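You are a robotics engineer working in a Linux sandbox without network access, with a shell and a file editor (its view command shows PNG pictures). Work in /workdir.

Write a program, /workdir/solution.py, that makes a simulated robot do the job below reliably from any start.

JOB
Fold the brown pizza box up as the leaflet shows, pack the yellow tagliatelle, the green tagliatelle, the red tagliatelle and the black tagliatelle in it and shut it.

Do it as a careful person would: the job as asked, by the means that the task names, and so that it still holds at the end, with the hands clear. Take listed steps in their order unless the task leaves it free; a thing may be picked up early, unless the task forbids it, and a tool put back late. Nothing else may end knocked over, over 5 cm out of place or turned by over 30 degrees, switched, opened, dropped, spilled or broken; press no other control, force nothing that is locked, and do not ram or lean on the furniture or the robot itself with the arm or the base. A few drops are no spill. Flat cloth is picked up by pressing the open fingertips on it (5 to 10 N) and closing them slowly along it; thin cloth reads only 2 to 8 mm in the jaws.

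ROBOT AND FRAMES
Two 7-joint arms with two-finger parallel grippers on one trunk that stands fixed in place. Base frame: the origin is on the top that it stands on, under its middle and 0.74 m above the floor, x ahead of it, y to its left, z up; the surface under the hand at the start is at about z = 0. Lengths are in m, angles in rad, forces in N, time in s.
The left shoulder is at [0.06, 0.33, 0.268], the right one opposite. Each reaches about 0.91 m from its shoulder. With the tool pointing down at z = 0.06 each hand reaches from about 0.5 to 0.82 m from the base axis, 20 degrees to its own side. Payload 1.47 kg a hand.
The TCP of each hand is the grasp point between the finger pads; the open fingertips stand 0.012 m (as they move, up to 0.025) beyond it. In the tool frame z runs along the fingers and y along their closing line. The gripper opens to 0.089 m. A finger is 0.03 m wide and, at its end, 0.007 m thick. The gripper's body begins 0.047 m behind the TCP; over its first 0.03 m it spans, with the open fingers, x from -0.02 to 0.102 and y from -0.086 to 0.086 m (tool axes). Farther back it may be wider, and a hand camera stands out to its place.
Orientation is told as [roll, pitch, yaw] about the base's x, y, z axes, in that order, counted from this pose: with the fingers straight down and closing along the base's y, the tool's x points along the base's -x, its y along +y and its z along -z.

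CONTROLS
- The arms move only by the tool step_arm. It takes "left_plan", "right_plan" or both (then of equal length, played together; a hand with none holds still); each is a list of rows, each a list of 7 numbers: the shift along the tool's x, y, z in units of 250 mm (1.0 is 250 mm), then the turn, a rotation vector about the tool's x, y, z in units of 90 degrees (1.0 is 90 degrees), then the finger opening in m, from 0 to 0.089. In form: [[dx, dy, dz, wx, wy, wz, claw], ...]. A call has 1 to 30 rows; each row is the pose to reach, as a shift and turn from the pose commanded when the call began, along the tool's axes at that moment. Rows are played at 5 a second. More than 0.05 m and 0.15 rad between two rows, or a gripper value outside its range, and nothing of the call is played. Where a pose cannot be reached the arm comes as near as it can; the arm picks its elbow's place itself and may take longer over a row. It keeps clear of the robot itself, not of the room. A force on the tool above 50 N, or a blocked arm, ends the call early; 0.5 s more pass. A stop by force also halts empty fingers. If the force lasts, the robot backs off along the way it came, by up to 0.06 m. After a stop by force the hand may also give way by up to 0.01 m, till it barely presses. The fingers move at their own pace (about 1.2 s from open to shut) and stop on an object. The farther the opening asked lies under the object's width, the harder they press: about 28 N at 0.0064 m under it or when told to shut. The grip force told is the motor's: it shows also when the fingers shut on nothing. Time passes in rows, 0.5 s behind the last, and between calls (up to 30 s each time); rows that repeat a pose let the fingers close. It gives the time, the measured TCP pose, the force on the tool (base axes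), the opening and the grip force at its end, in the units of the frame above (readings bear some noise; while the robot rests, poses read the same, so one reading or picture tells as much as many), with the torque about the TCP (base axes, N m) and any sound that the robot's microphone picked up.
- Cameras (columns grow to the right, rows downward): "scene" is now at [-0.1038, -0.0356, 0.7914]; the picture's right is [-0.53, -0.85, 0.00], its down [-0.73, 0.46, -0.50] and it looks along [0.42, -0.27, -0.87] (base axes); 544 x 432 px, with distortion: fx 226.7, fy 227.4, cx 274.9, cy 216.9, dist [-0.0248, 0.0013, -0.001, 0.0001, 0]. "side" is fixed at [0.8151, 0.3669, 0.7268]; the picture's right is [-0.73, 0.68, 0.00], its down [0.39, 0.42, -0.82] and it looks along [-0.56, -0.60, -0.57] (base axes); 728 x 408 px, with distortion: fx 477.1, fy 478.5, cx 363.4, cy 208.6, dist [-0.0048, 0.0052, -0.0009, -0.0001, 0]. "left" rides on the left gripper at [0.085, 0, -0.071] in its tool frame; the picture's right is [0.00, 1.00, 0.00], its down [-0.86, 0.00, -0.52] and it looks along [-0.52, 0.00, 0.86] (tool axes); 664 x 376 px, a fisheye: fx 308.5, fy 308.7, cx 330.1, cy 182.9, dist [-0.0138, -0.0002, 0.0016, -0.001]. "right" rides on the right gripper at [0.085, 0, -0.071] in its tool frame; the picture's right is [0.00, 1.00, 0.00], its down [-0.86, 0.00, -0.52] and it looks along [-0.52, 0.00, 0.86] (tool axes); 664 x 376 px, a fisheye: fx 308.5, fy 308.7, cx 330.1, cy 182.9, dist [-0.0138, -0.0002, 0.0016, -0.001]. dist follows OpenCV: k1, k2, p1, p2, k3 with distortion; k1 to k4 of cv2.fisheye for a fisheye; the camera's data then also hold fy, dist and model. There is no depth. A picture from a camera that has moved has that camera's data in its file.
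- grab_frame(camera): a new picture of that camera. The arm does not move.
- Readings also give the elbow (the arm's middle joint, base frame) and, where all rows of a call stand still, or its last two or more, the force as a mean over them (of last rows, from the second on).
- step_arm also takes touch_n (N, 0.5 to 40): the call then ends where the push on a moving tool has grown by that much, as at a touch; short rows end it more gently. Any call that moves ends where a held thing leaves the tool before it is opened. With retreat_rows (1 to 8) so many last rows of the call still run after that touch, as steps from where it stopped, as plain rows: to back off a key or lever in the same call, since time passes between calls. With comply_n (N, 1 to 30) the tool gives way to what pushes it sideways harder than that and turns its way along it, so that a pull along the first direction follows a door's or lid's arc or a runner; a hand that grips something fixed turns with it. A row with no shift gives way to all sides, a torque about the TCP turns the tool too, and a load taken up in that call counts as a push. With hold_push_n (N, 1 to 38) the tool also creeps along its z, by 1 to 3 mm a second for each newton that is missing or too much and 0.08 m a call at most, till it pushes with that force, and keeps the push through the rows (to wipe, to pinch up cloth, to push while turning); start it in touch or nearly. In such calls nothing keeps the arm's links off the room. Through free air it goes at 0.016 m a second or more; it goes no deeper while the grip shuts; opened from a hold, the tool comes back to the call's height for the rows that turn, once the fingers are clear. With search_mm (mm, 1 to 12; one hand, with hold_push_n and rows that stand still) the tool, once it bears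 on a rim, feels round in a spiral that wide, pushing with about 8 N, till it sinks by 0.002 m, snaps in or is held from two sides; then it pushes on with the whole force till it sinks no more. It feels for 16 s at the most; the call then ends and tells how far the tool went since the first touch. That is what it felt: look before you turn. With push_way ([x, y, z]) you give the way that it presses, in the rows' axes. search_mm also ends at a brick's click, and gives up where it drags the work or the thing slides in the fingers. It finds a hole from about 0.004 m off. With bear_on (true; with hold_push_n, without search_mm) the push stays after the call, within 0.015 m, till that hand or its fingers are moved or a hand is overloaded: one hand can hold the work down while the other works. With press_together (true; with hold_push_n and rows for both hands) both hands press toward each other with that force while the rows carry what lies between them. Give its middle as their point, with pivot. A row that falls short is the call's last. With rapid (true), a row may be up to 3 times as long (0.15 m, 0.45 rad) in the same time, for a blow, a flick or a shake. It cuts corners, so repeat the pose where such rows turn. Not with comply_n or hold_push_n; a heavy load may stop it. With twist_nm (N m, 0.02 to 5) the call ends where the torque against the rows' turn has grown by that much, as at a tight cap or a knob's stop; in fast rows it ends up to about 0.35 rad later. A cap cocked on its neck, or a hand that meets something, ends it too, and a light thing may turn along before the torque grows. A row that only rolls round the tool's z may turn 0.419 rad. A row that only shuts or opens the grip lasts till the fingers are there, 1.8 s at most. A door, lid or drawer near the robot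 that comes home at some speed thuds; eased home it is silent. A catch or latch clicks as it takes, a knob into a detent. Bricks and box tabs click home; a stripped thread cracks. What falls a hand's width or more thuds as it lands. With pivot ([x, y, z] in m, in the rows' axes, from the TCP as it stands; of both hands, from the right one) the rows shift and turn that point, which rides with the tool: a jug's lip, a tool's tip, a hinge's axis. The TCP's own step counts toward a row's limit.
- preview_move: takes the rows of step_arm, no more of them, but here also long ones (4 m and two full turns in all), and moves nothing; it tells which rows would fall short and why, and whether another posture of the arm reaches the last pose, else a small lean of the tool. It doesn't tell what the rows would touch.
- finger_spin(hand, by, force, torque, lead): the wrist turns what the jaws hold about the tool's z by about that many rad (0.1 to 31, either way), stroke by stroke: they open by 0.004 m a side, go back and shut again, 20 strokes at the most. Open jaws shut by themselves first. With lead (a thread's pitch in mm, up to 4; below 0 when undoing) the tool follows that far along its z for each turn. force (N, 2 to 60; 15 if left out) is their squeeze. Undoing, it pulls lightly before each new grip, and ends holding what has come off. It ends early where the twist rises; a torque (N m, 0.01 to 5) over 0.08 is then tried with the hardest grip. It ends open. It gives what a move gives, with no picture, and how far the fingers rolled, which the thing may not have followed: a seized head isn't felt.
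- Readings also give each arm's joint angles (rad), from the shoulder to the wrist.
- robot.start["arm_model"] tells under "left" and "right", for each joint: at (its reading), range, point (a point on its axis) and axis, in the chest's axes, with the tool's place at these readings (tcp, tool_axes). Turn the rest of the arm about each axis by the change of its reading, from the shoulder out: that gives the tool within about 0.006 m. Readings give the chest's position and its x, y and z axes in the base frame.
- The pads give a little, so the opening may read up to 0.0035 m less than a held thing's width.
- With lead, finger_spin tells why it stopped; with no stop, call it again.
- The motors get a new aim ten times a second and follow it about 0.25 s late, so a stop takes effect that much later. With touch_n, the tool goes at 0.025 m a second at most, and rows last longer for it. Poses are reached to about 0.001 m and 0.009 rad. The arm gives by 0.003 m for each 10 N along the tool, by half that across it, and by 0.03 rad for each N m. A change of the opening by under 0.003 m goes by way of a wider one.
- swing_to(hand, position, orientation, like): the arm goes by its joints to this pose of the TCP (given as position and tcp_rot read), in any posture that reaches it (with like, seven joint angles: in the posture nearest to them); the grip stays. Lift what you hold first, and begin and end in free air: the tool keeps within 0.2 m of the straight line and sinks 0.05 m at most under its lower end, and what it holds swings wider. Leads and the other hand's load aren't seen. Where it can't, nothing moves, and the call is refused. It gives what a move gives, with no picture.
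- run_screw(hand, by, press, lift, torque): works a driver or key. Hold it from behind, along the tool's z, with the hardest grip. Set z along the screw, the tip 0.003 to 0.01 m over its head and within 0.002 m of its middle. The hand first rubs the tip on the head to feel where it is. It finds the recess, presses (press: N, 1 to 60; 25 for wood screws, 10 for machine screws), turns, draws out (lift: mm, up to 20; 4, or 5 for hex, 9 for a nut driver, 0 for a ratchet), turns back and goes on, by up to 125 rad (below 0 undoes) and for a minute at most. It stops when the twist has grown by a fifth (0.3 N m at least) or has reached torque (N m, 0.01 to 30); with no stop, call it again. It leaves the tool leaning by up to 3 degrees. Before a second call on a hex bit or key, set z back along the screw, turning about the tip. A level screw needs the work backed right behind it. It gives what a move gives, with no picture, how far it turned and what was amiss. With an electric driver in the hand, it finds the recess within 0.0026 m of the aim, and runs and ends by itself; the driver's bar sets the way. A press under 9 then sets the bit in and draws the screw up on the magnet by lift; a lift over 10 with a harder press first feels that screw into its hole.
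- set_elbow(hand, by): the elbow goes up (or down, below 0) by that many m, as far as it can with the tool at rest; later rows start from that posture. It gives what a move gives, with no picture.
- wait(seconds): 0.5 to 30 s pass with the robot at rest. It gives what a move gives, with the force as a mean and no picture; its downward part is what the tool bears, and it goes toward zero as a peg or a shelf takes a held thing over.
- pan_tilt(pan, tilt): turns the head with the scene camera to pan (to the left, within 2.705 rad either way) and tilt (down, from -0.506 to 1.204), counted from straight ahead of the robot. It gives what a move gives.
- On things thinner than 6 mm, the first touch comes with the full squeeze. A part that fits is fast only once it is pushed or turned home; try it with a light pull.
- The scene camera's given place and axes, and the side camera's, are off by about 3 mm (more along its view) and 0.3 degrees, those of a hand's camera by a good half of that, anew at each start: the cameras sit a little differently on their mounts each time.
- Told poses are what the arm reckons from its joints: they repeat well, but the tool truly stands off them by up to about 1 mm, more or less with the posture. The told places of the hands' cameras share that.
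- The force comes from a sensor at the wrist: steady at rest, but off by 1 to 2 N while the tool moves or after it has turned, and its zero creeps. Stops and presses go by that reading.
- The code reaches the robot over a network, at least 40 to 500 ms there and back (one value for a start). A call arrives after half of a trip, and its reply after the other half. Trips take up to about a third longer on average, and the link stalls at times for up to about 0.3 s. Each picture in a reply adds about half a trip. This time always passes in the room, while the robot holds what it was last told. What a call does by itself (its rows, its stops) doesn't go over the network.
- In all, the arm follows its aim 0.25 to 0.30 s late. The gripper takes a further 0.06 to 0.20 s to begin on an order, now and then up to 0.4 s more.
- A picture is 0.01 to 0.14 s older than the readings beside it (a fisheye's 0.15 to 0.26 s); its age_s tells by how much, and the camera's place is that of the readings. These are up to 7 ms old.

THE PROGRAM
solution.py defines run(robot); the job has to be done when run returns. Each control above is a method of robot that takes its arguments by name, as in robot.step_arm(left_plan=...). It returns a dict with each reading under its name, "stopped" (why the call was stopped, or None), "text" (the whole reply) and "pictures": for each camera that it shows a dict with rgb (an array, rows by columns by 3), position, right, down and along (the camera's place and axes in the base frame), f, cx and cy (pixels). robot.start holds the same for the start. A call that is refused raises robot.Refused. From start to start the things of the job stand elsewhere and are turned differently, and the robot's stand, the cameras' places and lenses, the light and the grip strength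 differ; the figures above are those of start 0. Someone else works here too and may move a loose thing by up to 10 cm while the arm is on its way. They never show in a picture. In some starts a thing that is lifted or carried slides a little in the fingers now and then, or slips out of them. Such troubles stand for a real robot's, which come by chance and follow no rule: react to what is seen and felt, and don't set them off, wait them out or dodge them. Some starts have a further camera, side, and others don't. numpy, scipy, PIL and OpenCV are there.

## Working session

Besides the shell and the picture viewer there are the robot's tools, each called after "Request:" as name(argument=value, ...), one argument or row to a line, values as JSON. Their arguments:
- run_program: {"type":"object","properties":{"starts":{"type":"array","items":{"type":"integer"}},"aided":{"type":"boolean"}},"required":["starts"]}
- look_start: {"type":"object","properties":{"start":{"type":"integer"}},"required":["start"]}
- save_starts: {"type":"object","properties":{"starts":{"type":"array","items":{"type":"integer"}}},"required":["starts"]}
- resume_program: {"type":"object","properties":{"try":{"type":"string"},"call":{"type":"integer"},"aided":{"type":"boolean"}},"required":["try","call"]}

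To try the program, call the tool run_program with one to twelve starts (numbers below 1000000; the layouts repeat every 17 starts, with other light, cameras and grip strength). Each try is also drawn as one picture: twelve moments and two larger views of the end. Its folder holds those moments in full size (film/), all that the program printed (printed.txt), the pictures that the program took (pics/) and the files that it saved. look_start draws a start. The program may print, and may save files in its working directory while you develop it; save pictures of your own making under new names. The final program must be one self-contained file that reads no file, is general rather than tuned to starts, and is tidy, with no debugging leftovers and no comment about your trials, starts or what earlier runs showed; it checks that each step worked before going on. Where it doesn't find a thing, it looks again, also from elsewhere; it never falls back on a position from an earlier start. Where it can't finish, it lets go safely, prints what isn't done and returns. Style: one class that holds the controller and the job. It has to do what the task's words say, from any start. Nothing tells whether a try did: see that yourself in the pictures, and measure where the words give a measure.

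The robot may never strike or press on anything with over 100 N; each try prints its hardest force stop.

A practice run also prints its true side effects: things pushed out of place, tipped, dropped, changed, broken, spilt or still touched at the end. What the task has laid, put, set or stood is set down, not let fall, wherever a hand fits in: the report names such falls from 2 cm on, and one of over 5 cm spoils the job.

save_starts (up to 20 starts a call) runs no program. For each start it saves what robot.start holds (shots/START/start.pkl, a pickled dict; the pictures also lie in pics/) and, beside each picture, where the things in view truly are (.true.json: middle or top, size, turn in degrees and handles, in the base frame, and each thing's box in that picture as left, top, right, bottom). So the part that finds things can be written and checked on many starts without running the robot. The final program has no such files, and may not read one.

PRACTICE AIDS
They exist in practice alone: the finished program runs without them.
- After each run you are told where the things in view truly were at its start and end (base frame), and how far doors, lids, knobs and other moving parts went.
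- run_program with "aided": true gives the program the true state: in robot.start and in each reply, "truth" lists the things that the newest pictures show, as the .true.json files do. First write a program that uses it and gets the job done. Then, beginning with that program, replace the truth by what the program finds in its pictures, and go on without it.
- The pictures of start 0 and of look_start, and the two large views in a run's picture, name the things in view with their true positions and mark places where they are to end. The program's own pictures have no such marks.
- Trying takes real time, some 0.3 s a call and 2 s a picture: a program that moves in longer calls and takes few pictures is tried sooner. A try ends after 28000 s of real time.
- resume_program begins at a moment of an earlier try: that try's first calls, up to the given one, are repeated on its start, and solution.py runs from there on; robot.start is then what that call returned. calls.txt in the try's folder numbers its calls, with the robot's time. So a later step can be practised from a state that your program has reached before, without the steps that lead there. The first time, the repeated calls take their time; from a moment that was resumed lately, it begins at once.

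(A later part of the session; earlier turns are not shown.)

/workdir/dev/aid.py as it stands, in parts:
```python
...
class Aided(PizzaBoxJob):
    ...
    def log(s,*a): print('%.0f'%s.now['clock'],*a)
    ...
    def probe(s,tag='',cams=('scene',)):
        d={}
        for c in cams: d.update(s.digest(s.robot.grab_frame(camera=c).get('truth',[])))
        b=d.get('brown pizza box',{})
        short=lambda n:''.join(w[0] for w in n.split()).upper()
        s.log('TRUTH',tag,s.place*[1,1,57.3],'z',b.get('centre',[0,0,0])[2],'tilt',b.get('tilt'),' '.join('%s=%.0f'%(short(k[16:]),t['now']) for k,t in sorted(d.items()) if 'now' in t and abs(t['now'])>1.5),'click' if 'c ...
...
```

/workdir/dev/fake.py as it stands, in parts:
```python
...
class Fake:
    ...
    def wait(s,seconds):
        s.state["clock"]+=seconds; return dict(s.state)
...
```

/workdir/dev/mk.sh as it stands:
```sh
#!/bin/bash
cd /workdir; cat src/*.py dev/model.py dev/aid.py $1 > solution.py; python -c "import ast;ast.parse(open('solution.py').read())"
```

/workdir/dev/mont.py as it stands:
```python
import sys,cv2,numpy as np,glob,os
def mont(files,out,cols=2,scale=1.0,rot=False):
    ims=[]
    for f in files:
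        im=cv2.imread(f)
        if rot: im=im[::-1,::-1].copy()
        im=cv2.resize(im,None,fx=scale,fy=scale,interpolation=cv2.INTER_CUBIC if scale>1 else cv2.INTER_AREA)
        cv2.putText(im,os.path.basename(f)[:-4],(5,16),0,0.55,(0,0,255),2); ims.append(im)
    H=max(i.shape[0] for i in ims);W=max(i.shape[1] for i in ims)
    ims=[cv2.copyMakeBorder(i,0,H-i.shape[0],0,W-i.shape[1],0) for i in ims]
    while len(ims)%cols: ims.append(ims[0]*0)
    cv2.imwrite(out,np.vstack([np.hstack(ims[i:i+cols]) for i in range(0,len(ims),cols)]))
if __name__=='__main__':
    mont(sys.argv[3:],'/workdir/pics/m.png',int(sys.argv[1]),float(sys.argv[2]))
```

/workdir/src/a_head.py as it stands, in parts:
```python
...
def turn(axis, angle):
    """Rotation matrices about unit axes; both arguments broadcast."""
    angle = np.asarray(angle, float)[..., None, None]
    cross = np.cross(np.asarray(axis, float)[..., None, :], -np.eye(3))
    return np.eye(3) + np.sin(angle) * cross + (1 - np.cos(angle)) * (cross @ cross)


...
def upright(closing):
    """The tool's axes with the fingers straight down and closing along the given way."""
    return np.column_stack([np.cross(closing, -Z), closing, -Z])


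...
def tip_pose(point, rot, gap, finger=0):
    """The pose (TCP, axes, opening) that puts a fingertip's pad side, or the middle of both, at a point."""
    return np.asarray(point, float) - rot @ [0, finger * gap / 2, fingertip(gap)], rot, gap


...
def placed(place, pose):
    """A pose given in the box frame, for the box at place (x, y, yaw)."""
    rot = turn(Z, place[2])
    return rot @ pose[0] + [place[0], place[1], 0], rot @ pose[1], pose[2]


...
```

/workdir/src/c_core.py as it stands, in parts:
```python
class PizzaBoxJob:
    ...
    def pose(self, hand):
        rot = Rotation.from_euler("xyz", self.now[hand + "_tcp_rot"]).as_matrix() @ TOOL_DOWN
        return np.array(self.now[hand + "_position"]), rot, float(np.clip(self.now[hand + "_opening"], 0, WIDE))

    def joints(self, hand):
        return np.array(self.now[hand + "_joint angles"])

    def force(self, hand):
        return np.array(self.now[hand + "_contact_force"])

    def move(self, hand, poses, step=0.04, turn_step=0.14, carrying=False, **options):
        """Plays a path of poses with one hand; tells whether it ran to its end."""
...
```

```bash
cd /workdir && tail -22 runs/029_start2/calls.txt; ls runs/029_start2/pics/*.png | tail -9 | xargs python dev/mont.py 3 0.7
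```

```text
138 253.1 s step_arm
139 257.6 s step_arm
140 257.8 s grab_frame
141 259.9 s step_arm
142 260.1 s grab_frame
143 262.8 s step_arm
144 263.0 s grab_frame
145 264.8 s step_arm
146 265.0 s grab_frame
147 267.6 s step_arm
148 267.8 s grab_frame
149 268.9 s step_arm
150 269.1 s grab_frame
151 270.1 s step_arm
152 270.4 s grab_frame
153 271.4 s step_arm
154 271.6 s grab_frame
155 275.1 s step_arm
156 275.3 s grab_frame
157 277.2 s step_arm
158 277.4 s grab_frame
159 277.8 s grab_frame
```

View /workdir/pics/m.png

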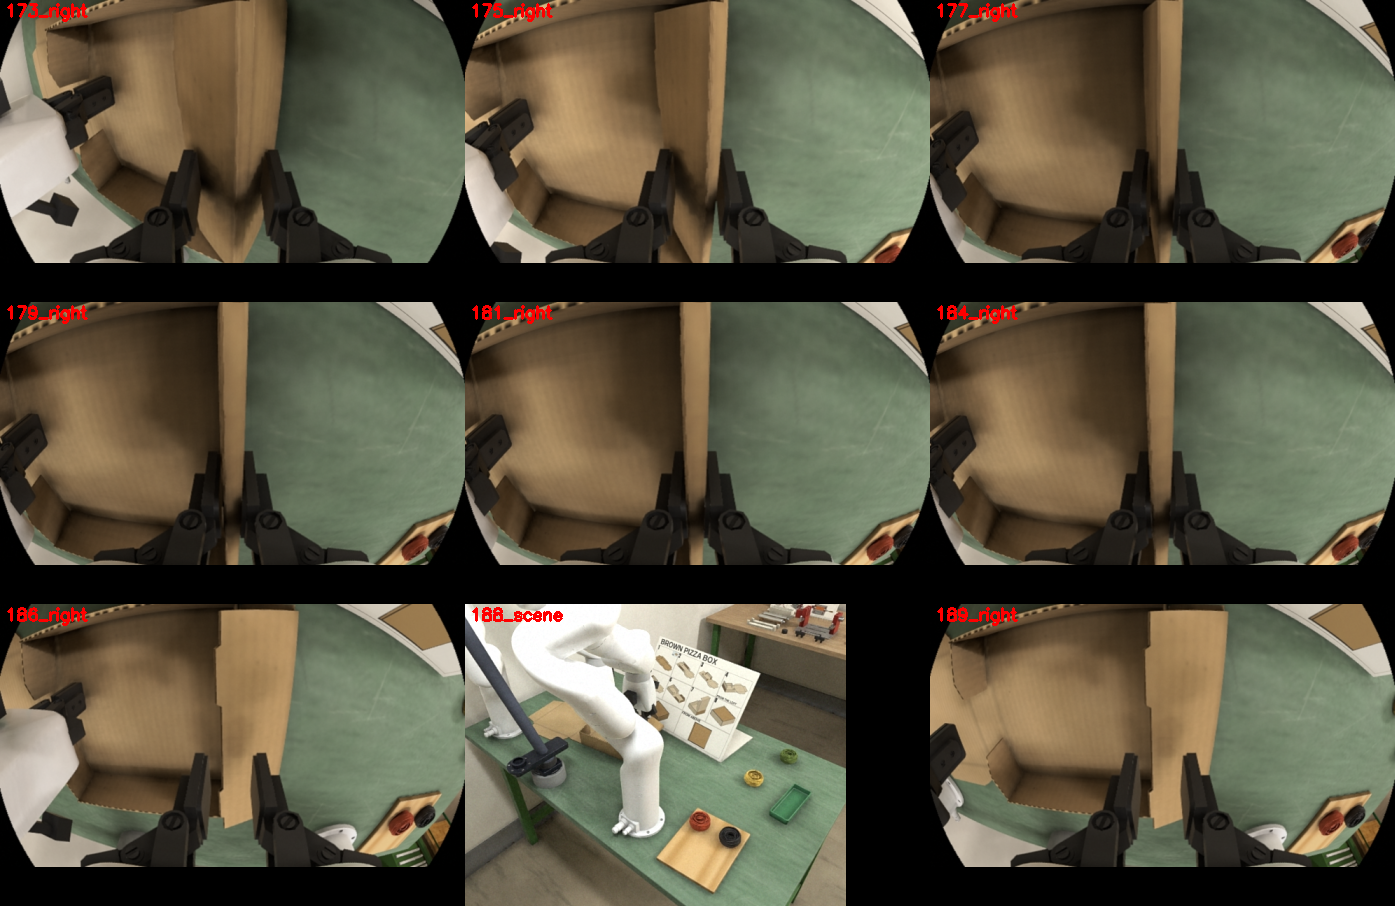

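```bash
cd /workdir && cat > dev/x2.py <<'E'
def run(robot):
    j=Aided(robot,(0.51,-0.165,-94)); j.place=np.array([0.281,-0.022,np.radians(9.45)]); place=j.place.copy(); hand='right'
    sign=1 if j.aim[hand][1][:,1]@Y>0 else -1
    R=upright(sign*Y); print(R[:,0],j.joints(hand))
    def P(tilt,z,gap,x=0.0):
        rot=R@turn(Y,np.radians(tilt))
        return placed(place,tip_pose(np.array([0,-0.0932,z/1000])+R[:,0]*x,rot,gap/1000))
    def play(path,tag):
        j.move(hand,path,step=0.008,turn_step=0.1)
        j.log(tag,j.force(hand),j.now[hand+'_opening'],j.now[hand+'_moment'],(j.pose(hand)[0]-j.aim[hand][0])*1000,j.now['text'][-60:] if 'click' in j.now['text'] else ''); j.probe('',(hand,))
    play([P(0,24,12),P(0,24,12),P(20,28,12,0.01),P(45,30,12,0.03)],'tilt'); print(j.joints(hand))
    for z in (25,22,19,16,13,10,8):
        play([P(45,z,12,0.03)],z)
        if j.force(hand)[2]>36 or 'click' in j.heard: break
    j.probe('',('scene','side'))
    play([P(45,30,12,0.03)],'up')
    play([P(45,30,30,0.03)]*3,'open')
E
dev/mk.sh dev/x2.py; python -c "
import numpy as np
exec(open('src/a_head.py').read())
R=upright(Y); print(R, R@turn(Y,0.78))"
```

```text
[[-1.  0. -0.]
 [ 0.  1. -0.]
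 [ 0.  0. -1.]] [[-0.71091354  0.         -0.70327942]
 [ 0.          1.          0.        ]
 [ 0.70327942  0.         -0.71091354]]
```

Request:
resume_program(
  try="029_start2",
  call=147,
  aided=true,
)

```text
start 2: the program ran to its end; ended at 286 s after 20 calls; force stops 0; side effects: tasting box is still touched; tasting box inner is still touched; picture: runs/030_start2/film.png
truly, at the start (base frame, m): brown pizza box middle [0.11, -0.165, 0.002], turned 2.0 degrees; yellow tagliatelle middle [0.391, -0.491, 0.014], turned 91.0 degrees; brown pizza box inside top [0.11, -0.163, 0.003], turned 2.0 degrees; green tagliatelle middle [0.557, -0.528, 0.014], turned 1.0 degrees; red tagliatelle middle [0.14, -0.466, 0.026], turned 175.0 degrees; black tagliatelle middle [0.147, -0.554, 0.026], turned -145.0 degrees; leaflet middle [0.51, -0.165, 0.133], turned -94.0 degrees; brown pizza box right back ear middle [0.224, -0.038, 0.002], turned to 0.0 degrees (shut 90.0, open 0.0); brown pizza box right side middle [0.228, -0.161, 0.002], turned to 0.0 degrees (shut 90.0, open 0.0); pasta board middle [0.093, -0.514, 0.006], turned -85.0 degrees; brown pizza box right lid wing middle [0.21, 0.083, 0.002], turned to 0.0 degrees (shut 90.0, open 0.0); brown pizza box right front ear middle [0.232, -0.283, 0.002], turned to -0.0 degrees (shut 90.0, open 0.0); brown pizza box back wall middle [0.106, -0.041, 0.002], turned to -0.0 degrees (shut 90.0, open 0.0); crumb tray middle [0.37, -0.62, 0.01], turned -3.0 degrees; brown pizza box lid middle [0.102, 0.077, 0.002], turned to 0.0 degrees (shut 90.0, open 0.0)
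truly, at the end (base frame, m): brown pizza box middle [0.286, -0.024, 0.001], turned 11.0 degrees; yellow tagliatelle middle [0.391, -0.491, 0.014], turned 91.0 degrees; brown pizza box inside top [0.285, -0.022, 0.003], turned 11.0 degrees; green tagliatelle middle [0.557, -0.528, 0.014], turned 1.0 degrees; red tagliatelle middle [0.14, -0.466, 0.026], turned 175.0 degrees; black tagliatelle middle [0.147, -0.554, 0.026], turned -145.0 degrees; brown pizza box wall top middle [0.304, -0.117, 0.057], turned to 53.5 degrees (shut 90.0, open 0.0); brown pizza box inner wall middle [0.302, -0.105, 0.034], turned to 105.4 degrees (shut 90.0, open 0.0); brown pizza box front wall middle [0.305, -0.119, 0.028], turned to 88.7 degrees (shut 90.0, open 0.0); brown pizza box right back ear middle [0.329, 0.084, 0.029], turned to 82.2 degrees (shut 90.0, open 0.0); brown pizza box back wall middle [0.262, 0.097, 0.002], turned to 0.4 degrees (shut 90.0, open 0.0); brown pizza box right front ear middle [0.366, -0.103, 0.029], turned to 89.5 degrees (shut 90.0, open 0.0); brown pizza box left front ear middle [0.242, -0.128, 0.029], turned to 89.5 degrees (shut 90.0, open 0.0); brown pizza box left back ear middle [0.205, 0.059, 0.029], turned to 81.4 degrees (shut 90.0, open 0.0); brown pizza box right side middle [0.376, -0.006, 0.028], turned to 87.8 degrees (shut 90.0, open 0.0); brown pizza box left side middle [0.195, -0.042, 0.028], turned to 88.3 degrees (shut 90.0, open 0.0)
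truly, parts that move: brown pizza box right back ear turns from 90 (shut) to 0 (open) degrees: 0 at the start, -10.7 to 159.5 on the way, 82.2 at the end; brown pizza box right side turns from 90 (shut) to 0 (open) degrees: 0 at the start, 0 to 89.8 on the way, 87.8 at the end; brown pizza box right lid wing turns from 90 (shut) to 0 (open) degrees: 0 at the start, 0 to 0 on the way, 0 at the end; brown pizza box right front ear turns from 90 (shut) to 0 (open) degrees: -0 at the start, -10.7 to 158.5 on the way, 89.5 at the end; brown pizza box back wall turns from 90 (shut) to 0 (open) degrees: -0 at the start, -0 to 0.7 on the way, 0.4 at the end; brown pizza box lid turns from 90 (shut) to 0 (open) degrees: 0 at the start, -0.1 to 0 on the way, 0 at the end; brown pizza box left side turns from 90 (shut) to 0 (open) degrees: 87.9 at the start, 77.8 to 88.4 on the way, 88.3 at the end; brown pizza box left front ear turns from 90 (shut) to 0 (open) degrees: -17.5 at the start, -17.5 to 162.6 on the way, 89.5 at the end
[1. 0. 0.] [-0.449 -0.307  1.3    2.751  0.574  0.55   0.169]
272 tilt [-4.8 -3.8  2.1] 0.0141 [-0.1, 0.16, 0.13] [-4.381 -1.325 -2.951] 
272 TRUTH  [ 0.286 -0.024 10.967] z 0.001 tilt 0 FW=90 IW=122 LBE=81 LFE=90 LS=88 RBE=82 RFE=90 RS=88 WT=50  (11s)
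[ 0.709 -0.113  0.199  2.906 -2.066  0.538  2.721]
274 25 [-2.1 -4.9  6. ] 0.0141 [-0.13, 0.08, 0.12] [-2.481 -0.725 -0.351] 
274 TRUTH  [ 0.286 -0.024 11.297] z 0.001 tilt 0 FW=90 IW=122 LBE=81 LFE=90 LS=88 RBE=82 RFE=90 RS=88 WT=51  (15s)
275 22 [-1.2 -5.6  8. ] 0.0141 [-0.15, 0.05, 0.16] [-1.481 -0.525  0.149] 
275 TRUTH  [ 0.286 -0.024 11.297] z 0.001 tilt 0 FW=90 IW=121 LBE=81 LFE=90 LS=88 RBE=82 RFE=90 RS=88 WT=51  (18s)
276 19 [-2.5 -7.9 15.6] 0.0141 [-0.22, 0.22, 0.12] [-1.481 -0.525  2.349] 
276 TRUTH  [ 0.286 -0.024 11.296] z 0.001 tilt 0 FW=90 IW=121 LBE=81 LFE=90 LS=88 RBE=82 RFE=90 RS=88 WT=52  (22s)
277 16 [-3.4 -9.6 22.7] 0.0141 [-0.36, 0.5, 0.14] [-1.681 -0.325  4.349] 
277 TRUTH  [ 0.286 -0.024 11.296] z 0.001 tilt 0 FW=90 IW=118 LBE=81 LFE=90 LS=88 RBE=82 RFE=90 RS=88 WT=56  (26s)
279 13 [ -4.4 -11.8  30.6] 0.0145 [-0.56, 0.76, 0.08] [-1.381 -0.325  6.549] 
279 TRUTH  [ 0.286 -0.024 11.296] z 0.001 tilt 0 FW=90 IW=112 LBE=81 LFE=90 LS=88 RBE=82 RFE=90 RS=88 WT=62  (30s)
280 10 [ -5.6 -13.5  36.4] 0.0147 [-0.64, 0.91, 0.04] [-1.481  0.475  8.449] 
280 TRUTH  [ 0.286 -0.024 11.296] z 0.001 tilt 0 FW=90 IW=103 LBE=81 LFE=90 LS=88 RBE=82 RFE=90 RS=88 WT=70  (33s)
280 TRUTH  [ 0.286 -0.024 11.296] z 0.001 tilt 0 FW=90 IW=103 LBE=81 LFE=90 LS=88 RBE=82 RFE=90 RS=88 WT=70  (36s)
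284 up [ 1.1 -3.6  0.3] 0.012 [-0.1, 0.04, 0.1] [-1.881 -1.425 -3.451] 
284 TRUTH  [ 0.286 -0.024 11.131] z 0.002 tilt 1 FW=90 IW=118 LBE=81 LFE=90 LS=88 RBE=82 RFE=90 RS=88 WT=58  (42s)
286 open [1.3 1.4 1.8] 0.03 [-0.01, 0.04, 0.09] [-0.941  0.648 -1.389] 
286 TRUTH  [ 0.286 -0.024 11.231] z 0.001 tilt 0 FW=89 IW=105 LBE=81 LFE=90 LS=88 RBE=82 RFE=90 RS=88 WT=54  (46s)
```

```bash
cd /workdir && tail -21 runs/030_start2/calls.txt; cat > dev/x2.py <<'E'
def run(robot):
    j=Aided(robot,(0.51,-0.165,-94)); hand='right'
    p,R,g=j.pose(hand); print(j.force(hand))
    j.place=np.array([0.286,-0.024,0.197]); inward=turn(Z,0.197)@Y
    def go(d,gap,tag):
        p,R,_=j.aim[hand]
        if d is None: j.now=robot.wait(seconds=gap)
        else: j.move(hand,[(p+d,R,gap)])
        j.log(tag,j.force(hand),j.now[hand+'_opening'],j.now[hand+'_grasp_force'],'CLICK' if 'click' in j.now['text'] else ''); j.probe('',(hand,))
    go(None,6,'dwell')
    go(-0.0015*Z-0.002*inward,0.012,'more')
    go(-0.0015*Z-0.001*inward,0.012,'more')
    go(None,6,'dwell')
    go(0*Z,0.007,'tight')
    go(0*Z,0.0,'shut')
    go(None,4,'dwell')
E
dev/mk.sh dev/x2.py
```

```text
147 267.6 s step_arm
148 272.2 s step_arm
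149 272.4 s grab_frame
150 273.5 s step_arm
151 273.7 s grab_frame
152 274.8 s step_arm
153 275.0 s grab_frame
154 276.1 s step_arm
155 276.3 s grab_frame
156 277.3 s step_arm
157 277.6 s grab_frame
158 279.2 s step_arm
159 279.4 s grab_frame
160 280.5 s step_arm
161 280.7 s grab_frame
162 281.0 s grab_frame
163 281.3 s grab_frame
164 283.6 s step_arm
165 283.9 s grab_frame
166 285.8 s step_arm
167 286.0 s grab_frame
```

Request:
resume_program(
  try="030_start2",
  call=160,
  aided=true,
)

```text
start 2: the program ran to its end; ended at 305 s after 14 calls; force stops 0; side effects: tasting box is still touched; tasting box front is still touched; tasting box roll is still touched; tasting box inner is still touched; picture: runs/031_start2/film.png
truly, at the start (base frame, m): brown pizza box middle [0.11, -0.165, 0.002], turned 2.0 degrees; yellow tagliatelle middle [0.391, -0.491, 0.014], turned 91.0 degrees; brown pizza box inside top [0.11, -0.163, 0.003], turned 2.0 degrees; green tagliatelle middle [0.557, -0.528, 0.014], turned 1.0 degrees; red tagliatelle middle [0.14, -0.466, 0.026], turned 175.0 degrees; black tagliatelle middle [0.147, -0.554, 0.026], turned -145.0 degrees; leaflet middle [0.51, -0.165, 0.133], turned -94.0 degrees; brown pizza box right back ear middle [0.224, -0.038, 0.002], turned to 0.0 degrees (shut 90.0, open 0.0); brown pizza box right side middle [0.228, -0.161, 0.002], turned to 0.0 degrees (shut 90.0, open 0.0); pasta board middle [0.093, -0.514, 0.006], turned -85.0 degrees; brown pizza box right lid wing middle [0.21, 0.083, 0.002], turned to 0.0 degrees (shut 90.0, open 0.0); brown pizza box right front ear middle [0.232, -0.283, 0.002], turned to -0.0 degrees (shut 90.0, open 0.0); brown pizza box back wall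 middle [0.106, -0.041, 0.002], turned to -0.0 degrees (shut 90.0, open 0.0); crumb tray middle [0.37, -0.62, 0.01], turned -3.0 degrees; brown pizza box lid middle [0.102, 0.077, 0.002], turned to 0.0 degrees (shut 90.0, open 0.0)
truly, at the end (base frame, m): brown pizza box middle [0.286, -0.023, 0.001], turned 12.0 degrees; yellow tagliatelle middle [0.391, -0.491, 0.014], turned 91.0 degrees; brown pizza box inside top [0.286, -0.022, 0.003], turned 12.0 degrees; green tagliatelle middle [0.557, -0.528, 0.014], turned 1.0 degrees; red tagliatelle middle [0.14, -0.466, 0.026], turned 175.0 degrees; black tagliatelle middle [0.147, -0.554, 0.026], turned -145.0 degrees; brown pizza box inner wall middle [0.304, -0.109, 0.031], turned to 103.8 degrees (shut 90.0, open 0.0); brown pizza box front wall middle [0.306, -0.118, 0.028], turned to 89.8 degrees (shut 90.0, open 0.0); brown pizza box wall top middle [0.305, -0.115, 0.056], turned to 70.4 degrees (shut 90.0, open 0.0); brown pizza box right back ear middle [0.329, 0.085, 0.029], turned to 82.2 degrees (shut 90.0, open 0.0); brown pizza box back wall middle [0.262, 0.097, 0.002], turned to 0.3 degrees (shut 90.0, open 0.0); brown pizza box left back ear middle [0.205, 0.06, 0.029], turned to 81.4 degrees (shut 90.0, open 0.0); brown pizza box right side middle [0.377, -0.005, 0.028], turned to 88.4 degrees (shut 90.0, open 0.0); brown pizza box left side middle [0.196, -0.042, 0.028], turned to 88.4 degrees (shut 90.0, open 0.0); brown pizza box lid middle [0.238, 0.213, 0.002], turned to -0.3 degrees (shut 90.0, open 0.0); brown pizza box right lid wing middle [0.343, 0.238, 0.002], turned to 0.0 degrees (shut 90.0, open 0.0)
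truly, parts that move: brown pizza box right back ear turns from 90 (shut) to 0 (open) degrees: 0 at the start, 0 to 82.2 on the way, 82.2 at the end; brown pizza box right side turns from 90 (shut) to 0 (open) degrees: 0 at the start, 0 to 88.4 on the way, 88.4 at the end; brown pizza box right lid wing turns from 90 (shut) to 0 (open) degrees: 0 at the start, 0 to 0 on the way, 0 at the end; brown pizza box right front ear turns from 90 (shut) to 0 (open) degrees: -0 at the start, -0 to 90 on the way, 90 at the end; brown pizza box back wall turns from 90 (shut) to 0 (open) degrees: -0 at the start, -0 to 0.4 on the way, 0.3 at the end; brown pizza box lid turns from 90 (shut) to 0 (open) degrees: 0 at the start, -0.4 to 0 on the way, -0.3 at the end; brown pizza box wall top turns from 90 (shut) to 0 (open) degrees: 48.8 at the start, 48.8 to 71.3 on the way, 70.4 at the end; brown pizza box inner wall turns from 90 (shut) to 0 (open) degrees: 123.6 at the start, 101.8 to 123.6 on the way, 103.8 at the end
[ -5.6 -13.5  36.4]
287 dwell [ -3.2 -13.   34. ] 0.0151 9.7 
287 TRUTH  [ 0.286 -0.024 11.413] z 0.001 tilt 0 FW=90 IW=103 LBE=81 LS=88 RBE=82 RS=88 WT=70  (12s)
288 more [ -3.  -10.4  37.5] 0.0151 9.1 
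288 TRUTH  [ 0.286 -0.024 11.413] z 0.001 tilt 0 FW=90 IW=102 LBE=81 LS=88 RBE=82 RS=88 WT=71  (16s)
290 more [-5.1 -9.6 40.5] 0.0151 9.1 
290 TRUTH  [ 0.286 -0.024 11.413] z 0.001 tilt 0 FW=90 IW=102 LBE=81 LS=88 RBE=82 RS=88 WT=71  (19s)
297 dwell [-4.3 -9.  38.9] 0.0151 9.1 
297 TRUTH  [ 0.286 -0.023 11.425] z 0.001 tilt 0 FW=90 IW=102 LBE=81 LS=88 RBE=82 RS=88 WT=71  (31s)
298 tight [-4.9 -9.  38.2] 0.0151 21.2 
298 TRUTH  [ 0.286 -0.023 11.424] z 0.001 tilt 0 FW=90 IW=102 LBE=81 LS=88 RBE=82 RS=88 WT=71  (36s)
300 shut [-2.4 -9.1 38.7] 0.0151 20.6 
300 TRUTH  [ 0.286 -0.023 11.515] z 0.001 tilt 0 FW=90 IW=102 LBE=81 LS=88 RBE=82 RS=88 WT=71  (40s)
305 dwell [-1.8 -9.5 38.5] 0.0145 20.8 
305 TRUTH  [ 0.286 -0.023 11.71 ] z 0.001 tilt 0 FW=90 IW=104 LBE=81 LS=88 RBE=82 RS=88 WT=70  (50s)
```

```bash
cd /workdir && ls runs/031_start2/pics runs/030_start2/pics | grep png | tr '\n' ' '; python - <<'E'
import cv2,glob,numpy as np
fs=sorted(glob.glob('runs/030_start2/pics/*_right.png')); g=sorted(glob.glob('runs/031_start2/pics/*_right.png')); h=sorted(glob.glob('runs/029_start2/pics/*_right.png'))
ims=[]
for f in [h[-6],h[-3],fs[1],g[-1]]:
    im=cv2.imread(f)[150:376,230:430]; im=np.clip((im/255.)**0.6*255,0,255).astype('u1'); ims.append(cv2.resize(im,None,fx=2.2,fy=2.2,interpolation=cv2.INTER_CUBIC))
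top=np.hstack(ims)
s=cv2.imread(sorted(glob.glob('runs/030_start2/pics/*_side.png'))[-1]); c=cv2.imread(sorted(glob.glob('runs/030_start2/pics/*_scene.png'))[-1])
H=max(s.shape[0],c.shape[0]); b=np.zeros((H,top.shape[1],3),'u1'); b[:s.shape[0],:s.shape[1]]=s; b[:c.shape[0],800:800+c.shape[1]]=c
cv2.imwrite('pics/m.png',np.vstack([top,b]))
E
```

```text
182_right.png 184_right.png 186_right.png 188_right.png 190_right.png 192_right.png 194_right.png 195_scene.png 196_side.png 198_right.png 200_right.png 197_right.png 199_right.png 201_right.png 204_right.png 206_right.png 208_right.png 210_right.png 
```

View /workdir/pics/m.png

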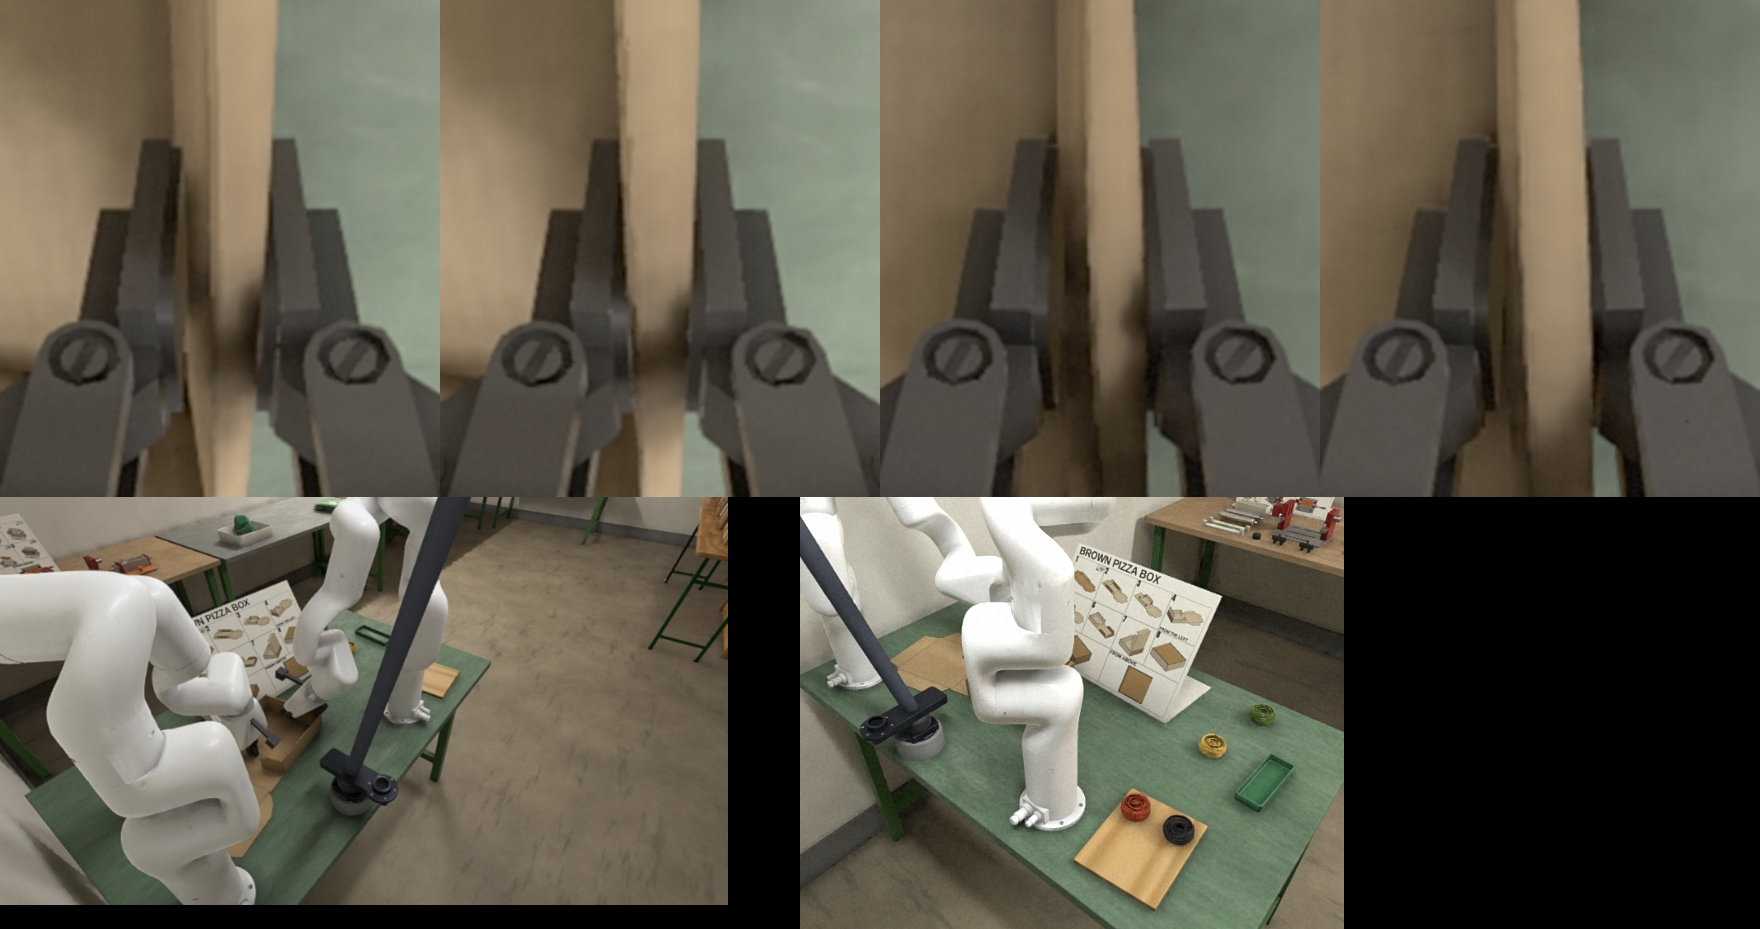

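```bash
cd /workdir && cat > dev/x2.py <<'E'
def run(robot):
    j=Aided(robot,(0.51,-0.165,-94)); hand='right'
    j.place=np.array([0.286,-0.024,0.197]); inward=turn(Z,0.197)@Y
    def go(d,gap,tag):
        p,R,_=j.aim[hand]
        if d is None: j.now=robot.wait(seconds=gap)
        else: j.move(hand,[(p+d,R,gap)]*3,step=0.004)
        j.log(tag,j.force(hand),j.now[hand+'_opening'],j.now[hand+'_grasp_force'],'CLICK' if 'click' in j.now['text'] else ''); j.probe('',(hand,))
    go(-0.008*Z-0.002*inward,0.012,'near')
    go(0*Z,0.0,'shut')
    go(0*Z,0.007,'light')
    for k in range(6):
        go(-0.003*Z-0.0005*inward,0.007,'more')
        if 'click' in j.heard or j.force(hand)[2]>39: break
    go(None,4,'dwell')
    go(0*Z,0.0,'shut')
    go(0*Z,0.03,'open')
    go(0.09*Z,0.03,'up')
E
dev/mk.sh dev/x2.py
```

```text
(no output)
```

Request:
resume_program(
  try="030_start2",
  call=148,
  aided=true,
)

```text
start 2: the program ran to its end; ended at 302 s after 22 calls; force stops 0; side effects: tasting box is still touched; picture: runs/032_start2/film.png
truly, at the start (base frame, m): brown pizza box middle [0.11, -0.165, 0.002], turned 2.0 degrees; yellow tagliatelle middle [0.391, -0.491, 0.014], turned 91.0 degrees; brown pizza box inside top [0.11, -0.163, 0.003], turned 2.0 degrees; green tagliatelle middle [0.557, -0.528, 0.014], turned 1.0 degrees; red tagliatelle middle [0.14, -0.466, 0.026], turned 175.0 degrees; black tagliatelle middle [0.147, -0.554, 0.026], turned -145.0 degrees; leaflet middle [0.51, -0.165, 0.133], turned -94.0 degrees; brown pizza box right back ear middle [0.224, -0.038, 0.002], turned to 0.0 degrees (shut 90.0, open 0.0); brown pizza box right side middle [0.228, -0.161, 0.002], turned to 0.0 degrees (shut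 90.0, open 0.0); pasta board middle [0.093, -0.514, 0.006], turned -85.0 degrees; brown pizza box right lid wing middle [0.21, 0.083, 0.002], turned to 0.0 degrees (shut 90.0, open 0.0); brown pizza box right front ear middle [0.232, -0.283, 0.002], turned to -0.0 degrees (shut 90.0, open 0.0); brown pizza box back wall middle [0.106, -0.041, 0.002], turned to -0.0 degrees (shut 90.0, open 0.0); crumb tray middle [0.37, -0.62, 0.01], turned -3.0 degrees; brown pizza box lid middle [0.102, 0.077, 0.002], turned to 0.0 degrees (shut 90.0, open 0.0)
truly, at the end (base frame, m): brown pizza box middle [0.286, -0.024, 0.001], turned 11.0 degrees; yellow tagliatelle middle [0.391, -0.491, 0.014], turned 91.0 degrees; brown pizza box inside top [0.285, -0.022, 0.003], turned 11.0 degrees; green tagliatelle middle [0.557, -0.528, 0.014], turned 1.0 degrees; red tagliatelle middle [0.14, -0.466, 0.026], turned 175.0 degrees; black tagliatelle middle [0.147, -0.554, 0.026], turned -145.0 degrees; brown pizza box right back ear middle [0.329, 0.084, 0.029], turned to 82.2 degrees (shut 90.0, open 0.0); brown pizza box back wall middle [0.262, 0.097, 0.002], turned to 0.4 degrees (shut 90.0, open 0.0); brown pizza box wall top middle [0.304, -0.116, 0.055], turned to 80.8 degrees (shut 90.0, open 0.0); brown pizza box inner wall middle [0.303, -0.112, 0.03], turned to 98.3 degrees (shut 90.0, open 0.0); brown pizza box left back ear middle [0.205, 0.059, 0.029], turned to 81.4 degrees (shut 90.0, open 0.0); brown pizza box front wall middle [0.305, -0.119, 0.028], turned to 89.5 degrees (shut 90.0, open 0.0); brown pizza box right side middle [0.376, -0.006, 0.028], turned to 88.8 degrees (shut 90.0, open 0.0); brown pizza box left side middle [0.196, -0.042, 0.028], turned to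 88.8 degrees (shut 90.0, open 0.0); brown pizza box lid middle [0.239, 0.213, 0.002], turned to -0.4 degrees (shut 90.0, open 0.0); brown pizza box right lid wing middle [0.344, 0.237, 0.002], turned to 0.0 degrees (shut 90.0, open 0.0)
truly, parts that move: brown pizza box right back ear turns from 90 (shut) to 0 (open) degrees: 0 at the start, 0 to 82.2 on the way, 82.2 at the end; brown pizza box right side turns from 90 (shut) to 0 (open) degrees: 0 at the start, 0 to 88.8 on the way, 88.8 at the end; brown pizza box right lid wing turns from 90 (shut) to 0 (open) degrees: 0 at the start, 0 to 0 on the way, 0 at the end; brown pizza box right front ear turns from 90 (shut) to 0 (open) degrees: -0 at the start, -0 to 89.9 on the way, 89.9 at the end; brown pizza box back wall turns from 90 (shut) to 0 (open) degrees: -0 at the start, -0 to 0.4 on the way, 0.4 at the end; brown pizza box lid turns from 90 (shut) to 0 (open) degrees: 0 at the start, -0.4 to 0 on the way, -0.4 at the end; brown pizza box wall top turns from 90 (shut) to 0 (open) degrees: 48.8 at the start, 48.8 to 82.1 on the way, 80.8 at the end; brown pizza box inner wall turns from 90 (shut) to 0 (open) degrees: 123.6 at the start, 98.2 to 123.6 on the way, 98.3 at the end
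274 near [-0.6 -2.1  5.1] 0.0137 3.8 
274 TRUTH  [ 0.286 -0.024 11.242] z 0.001 tilt 0 FW=90 IW=121 LBE=81 LS=88 RBE=82 RS=88 WT=52  (4s)
276 shut [ 1.9 -4.6  3.9] 0.0097 20.1 
276 TRUTH  [ 0.286 -0.024 11.143] z 0.001 tilt 0 FW=90 IW=121 LBE=81 LS=88 RBE=82 RS=88 WT=58  (8s)
278 light [ 0.4 -0.7  0.1] 0.0097 6.3 
278 TRUTH  [ 0.286 -0.024 11.143] z 0.001 tilt 0 FW=90 IW=120 LBE=81 LS=88 RBE=82 RS=88 WT=60  (15s)
280 more [-0.3 -6.  12.1] 0.0101 6.3 
280 TRUTH  [ 0.286 -0.024 11.143] z 0.001 tilt 0 FW=90 IW=119 LBE=81 LS=88 RBE=82 RS=88 WT=60  (19s)
282 more [-2.7 -6.8 19.1] 0.0101 7.1 
282 TRUTH  [ 0.286 -0.024 11.143] z 0.001 tilt 0 FW=90 IW=118 LBE=81 LS=88 RBE=82 RS=88 WT=61  (24s)
284 more [-3.9 -8.2 26.8] 0.0101 7.9 
284 TRUTH  [ 0.286 -0.024 11.242] z 0.001 tilt 0 FW=90 IW=111 LBE=81 LS=88 RBE=82 RS=88 WT=69  (28s)
286 more [-4.2 -7.3 31.7] 0.0101 8.7 CLICK
286 TRUTH  [ 0.286 -0.024 11.222] z 0.001 tilt 0 FW=90 IW=100 LBE=81 LS=89 RBE=82 RS=89 WT=81 click (33s)
291 dwell [-2.2 -8.6 29.9] 0.0101 8.1 
291 TRUTH  [ 0.286 -0.024 11.222] z 0.001 tilt 0 FW=90 IW=99 LBE=81 LS=89 RBE=82 RS=89 WT=81 click (41s)
293 shut [-3.6 -7.2 29.8] 0.0105 21.2 
293 TRUTH  [ 0.286 -0.024 11.374] z 0.001 tilt 0 FW=90 IW=98 LBE=81 LS=89 RBE=82 RS=89 WT=82 click (46s)
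296 open [ 0.8 -0.9  3.8] 0.0296 0.1 
296 TRUTH  [ 0.286 -0.024 11.222] z 0.001 tilt 0 FW=90 IW=98 LBE=81 LS=89 RBE=82 RS=89 WT=81 click (52s)
302 up [ 0.6 -0.3  0.2] 0.0296 0.0 
302 TRUTH  [ 0.286 -0.024 11.374] z 0.001 tilt 0 FW=90 IW=98 LBE=81 LS=89 RBE=82 RS=89 WT=81 click (63s)
```

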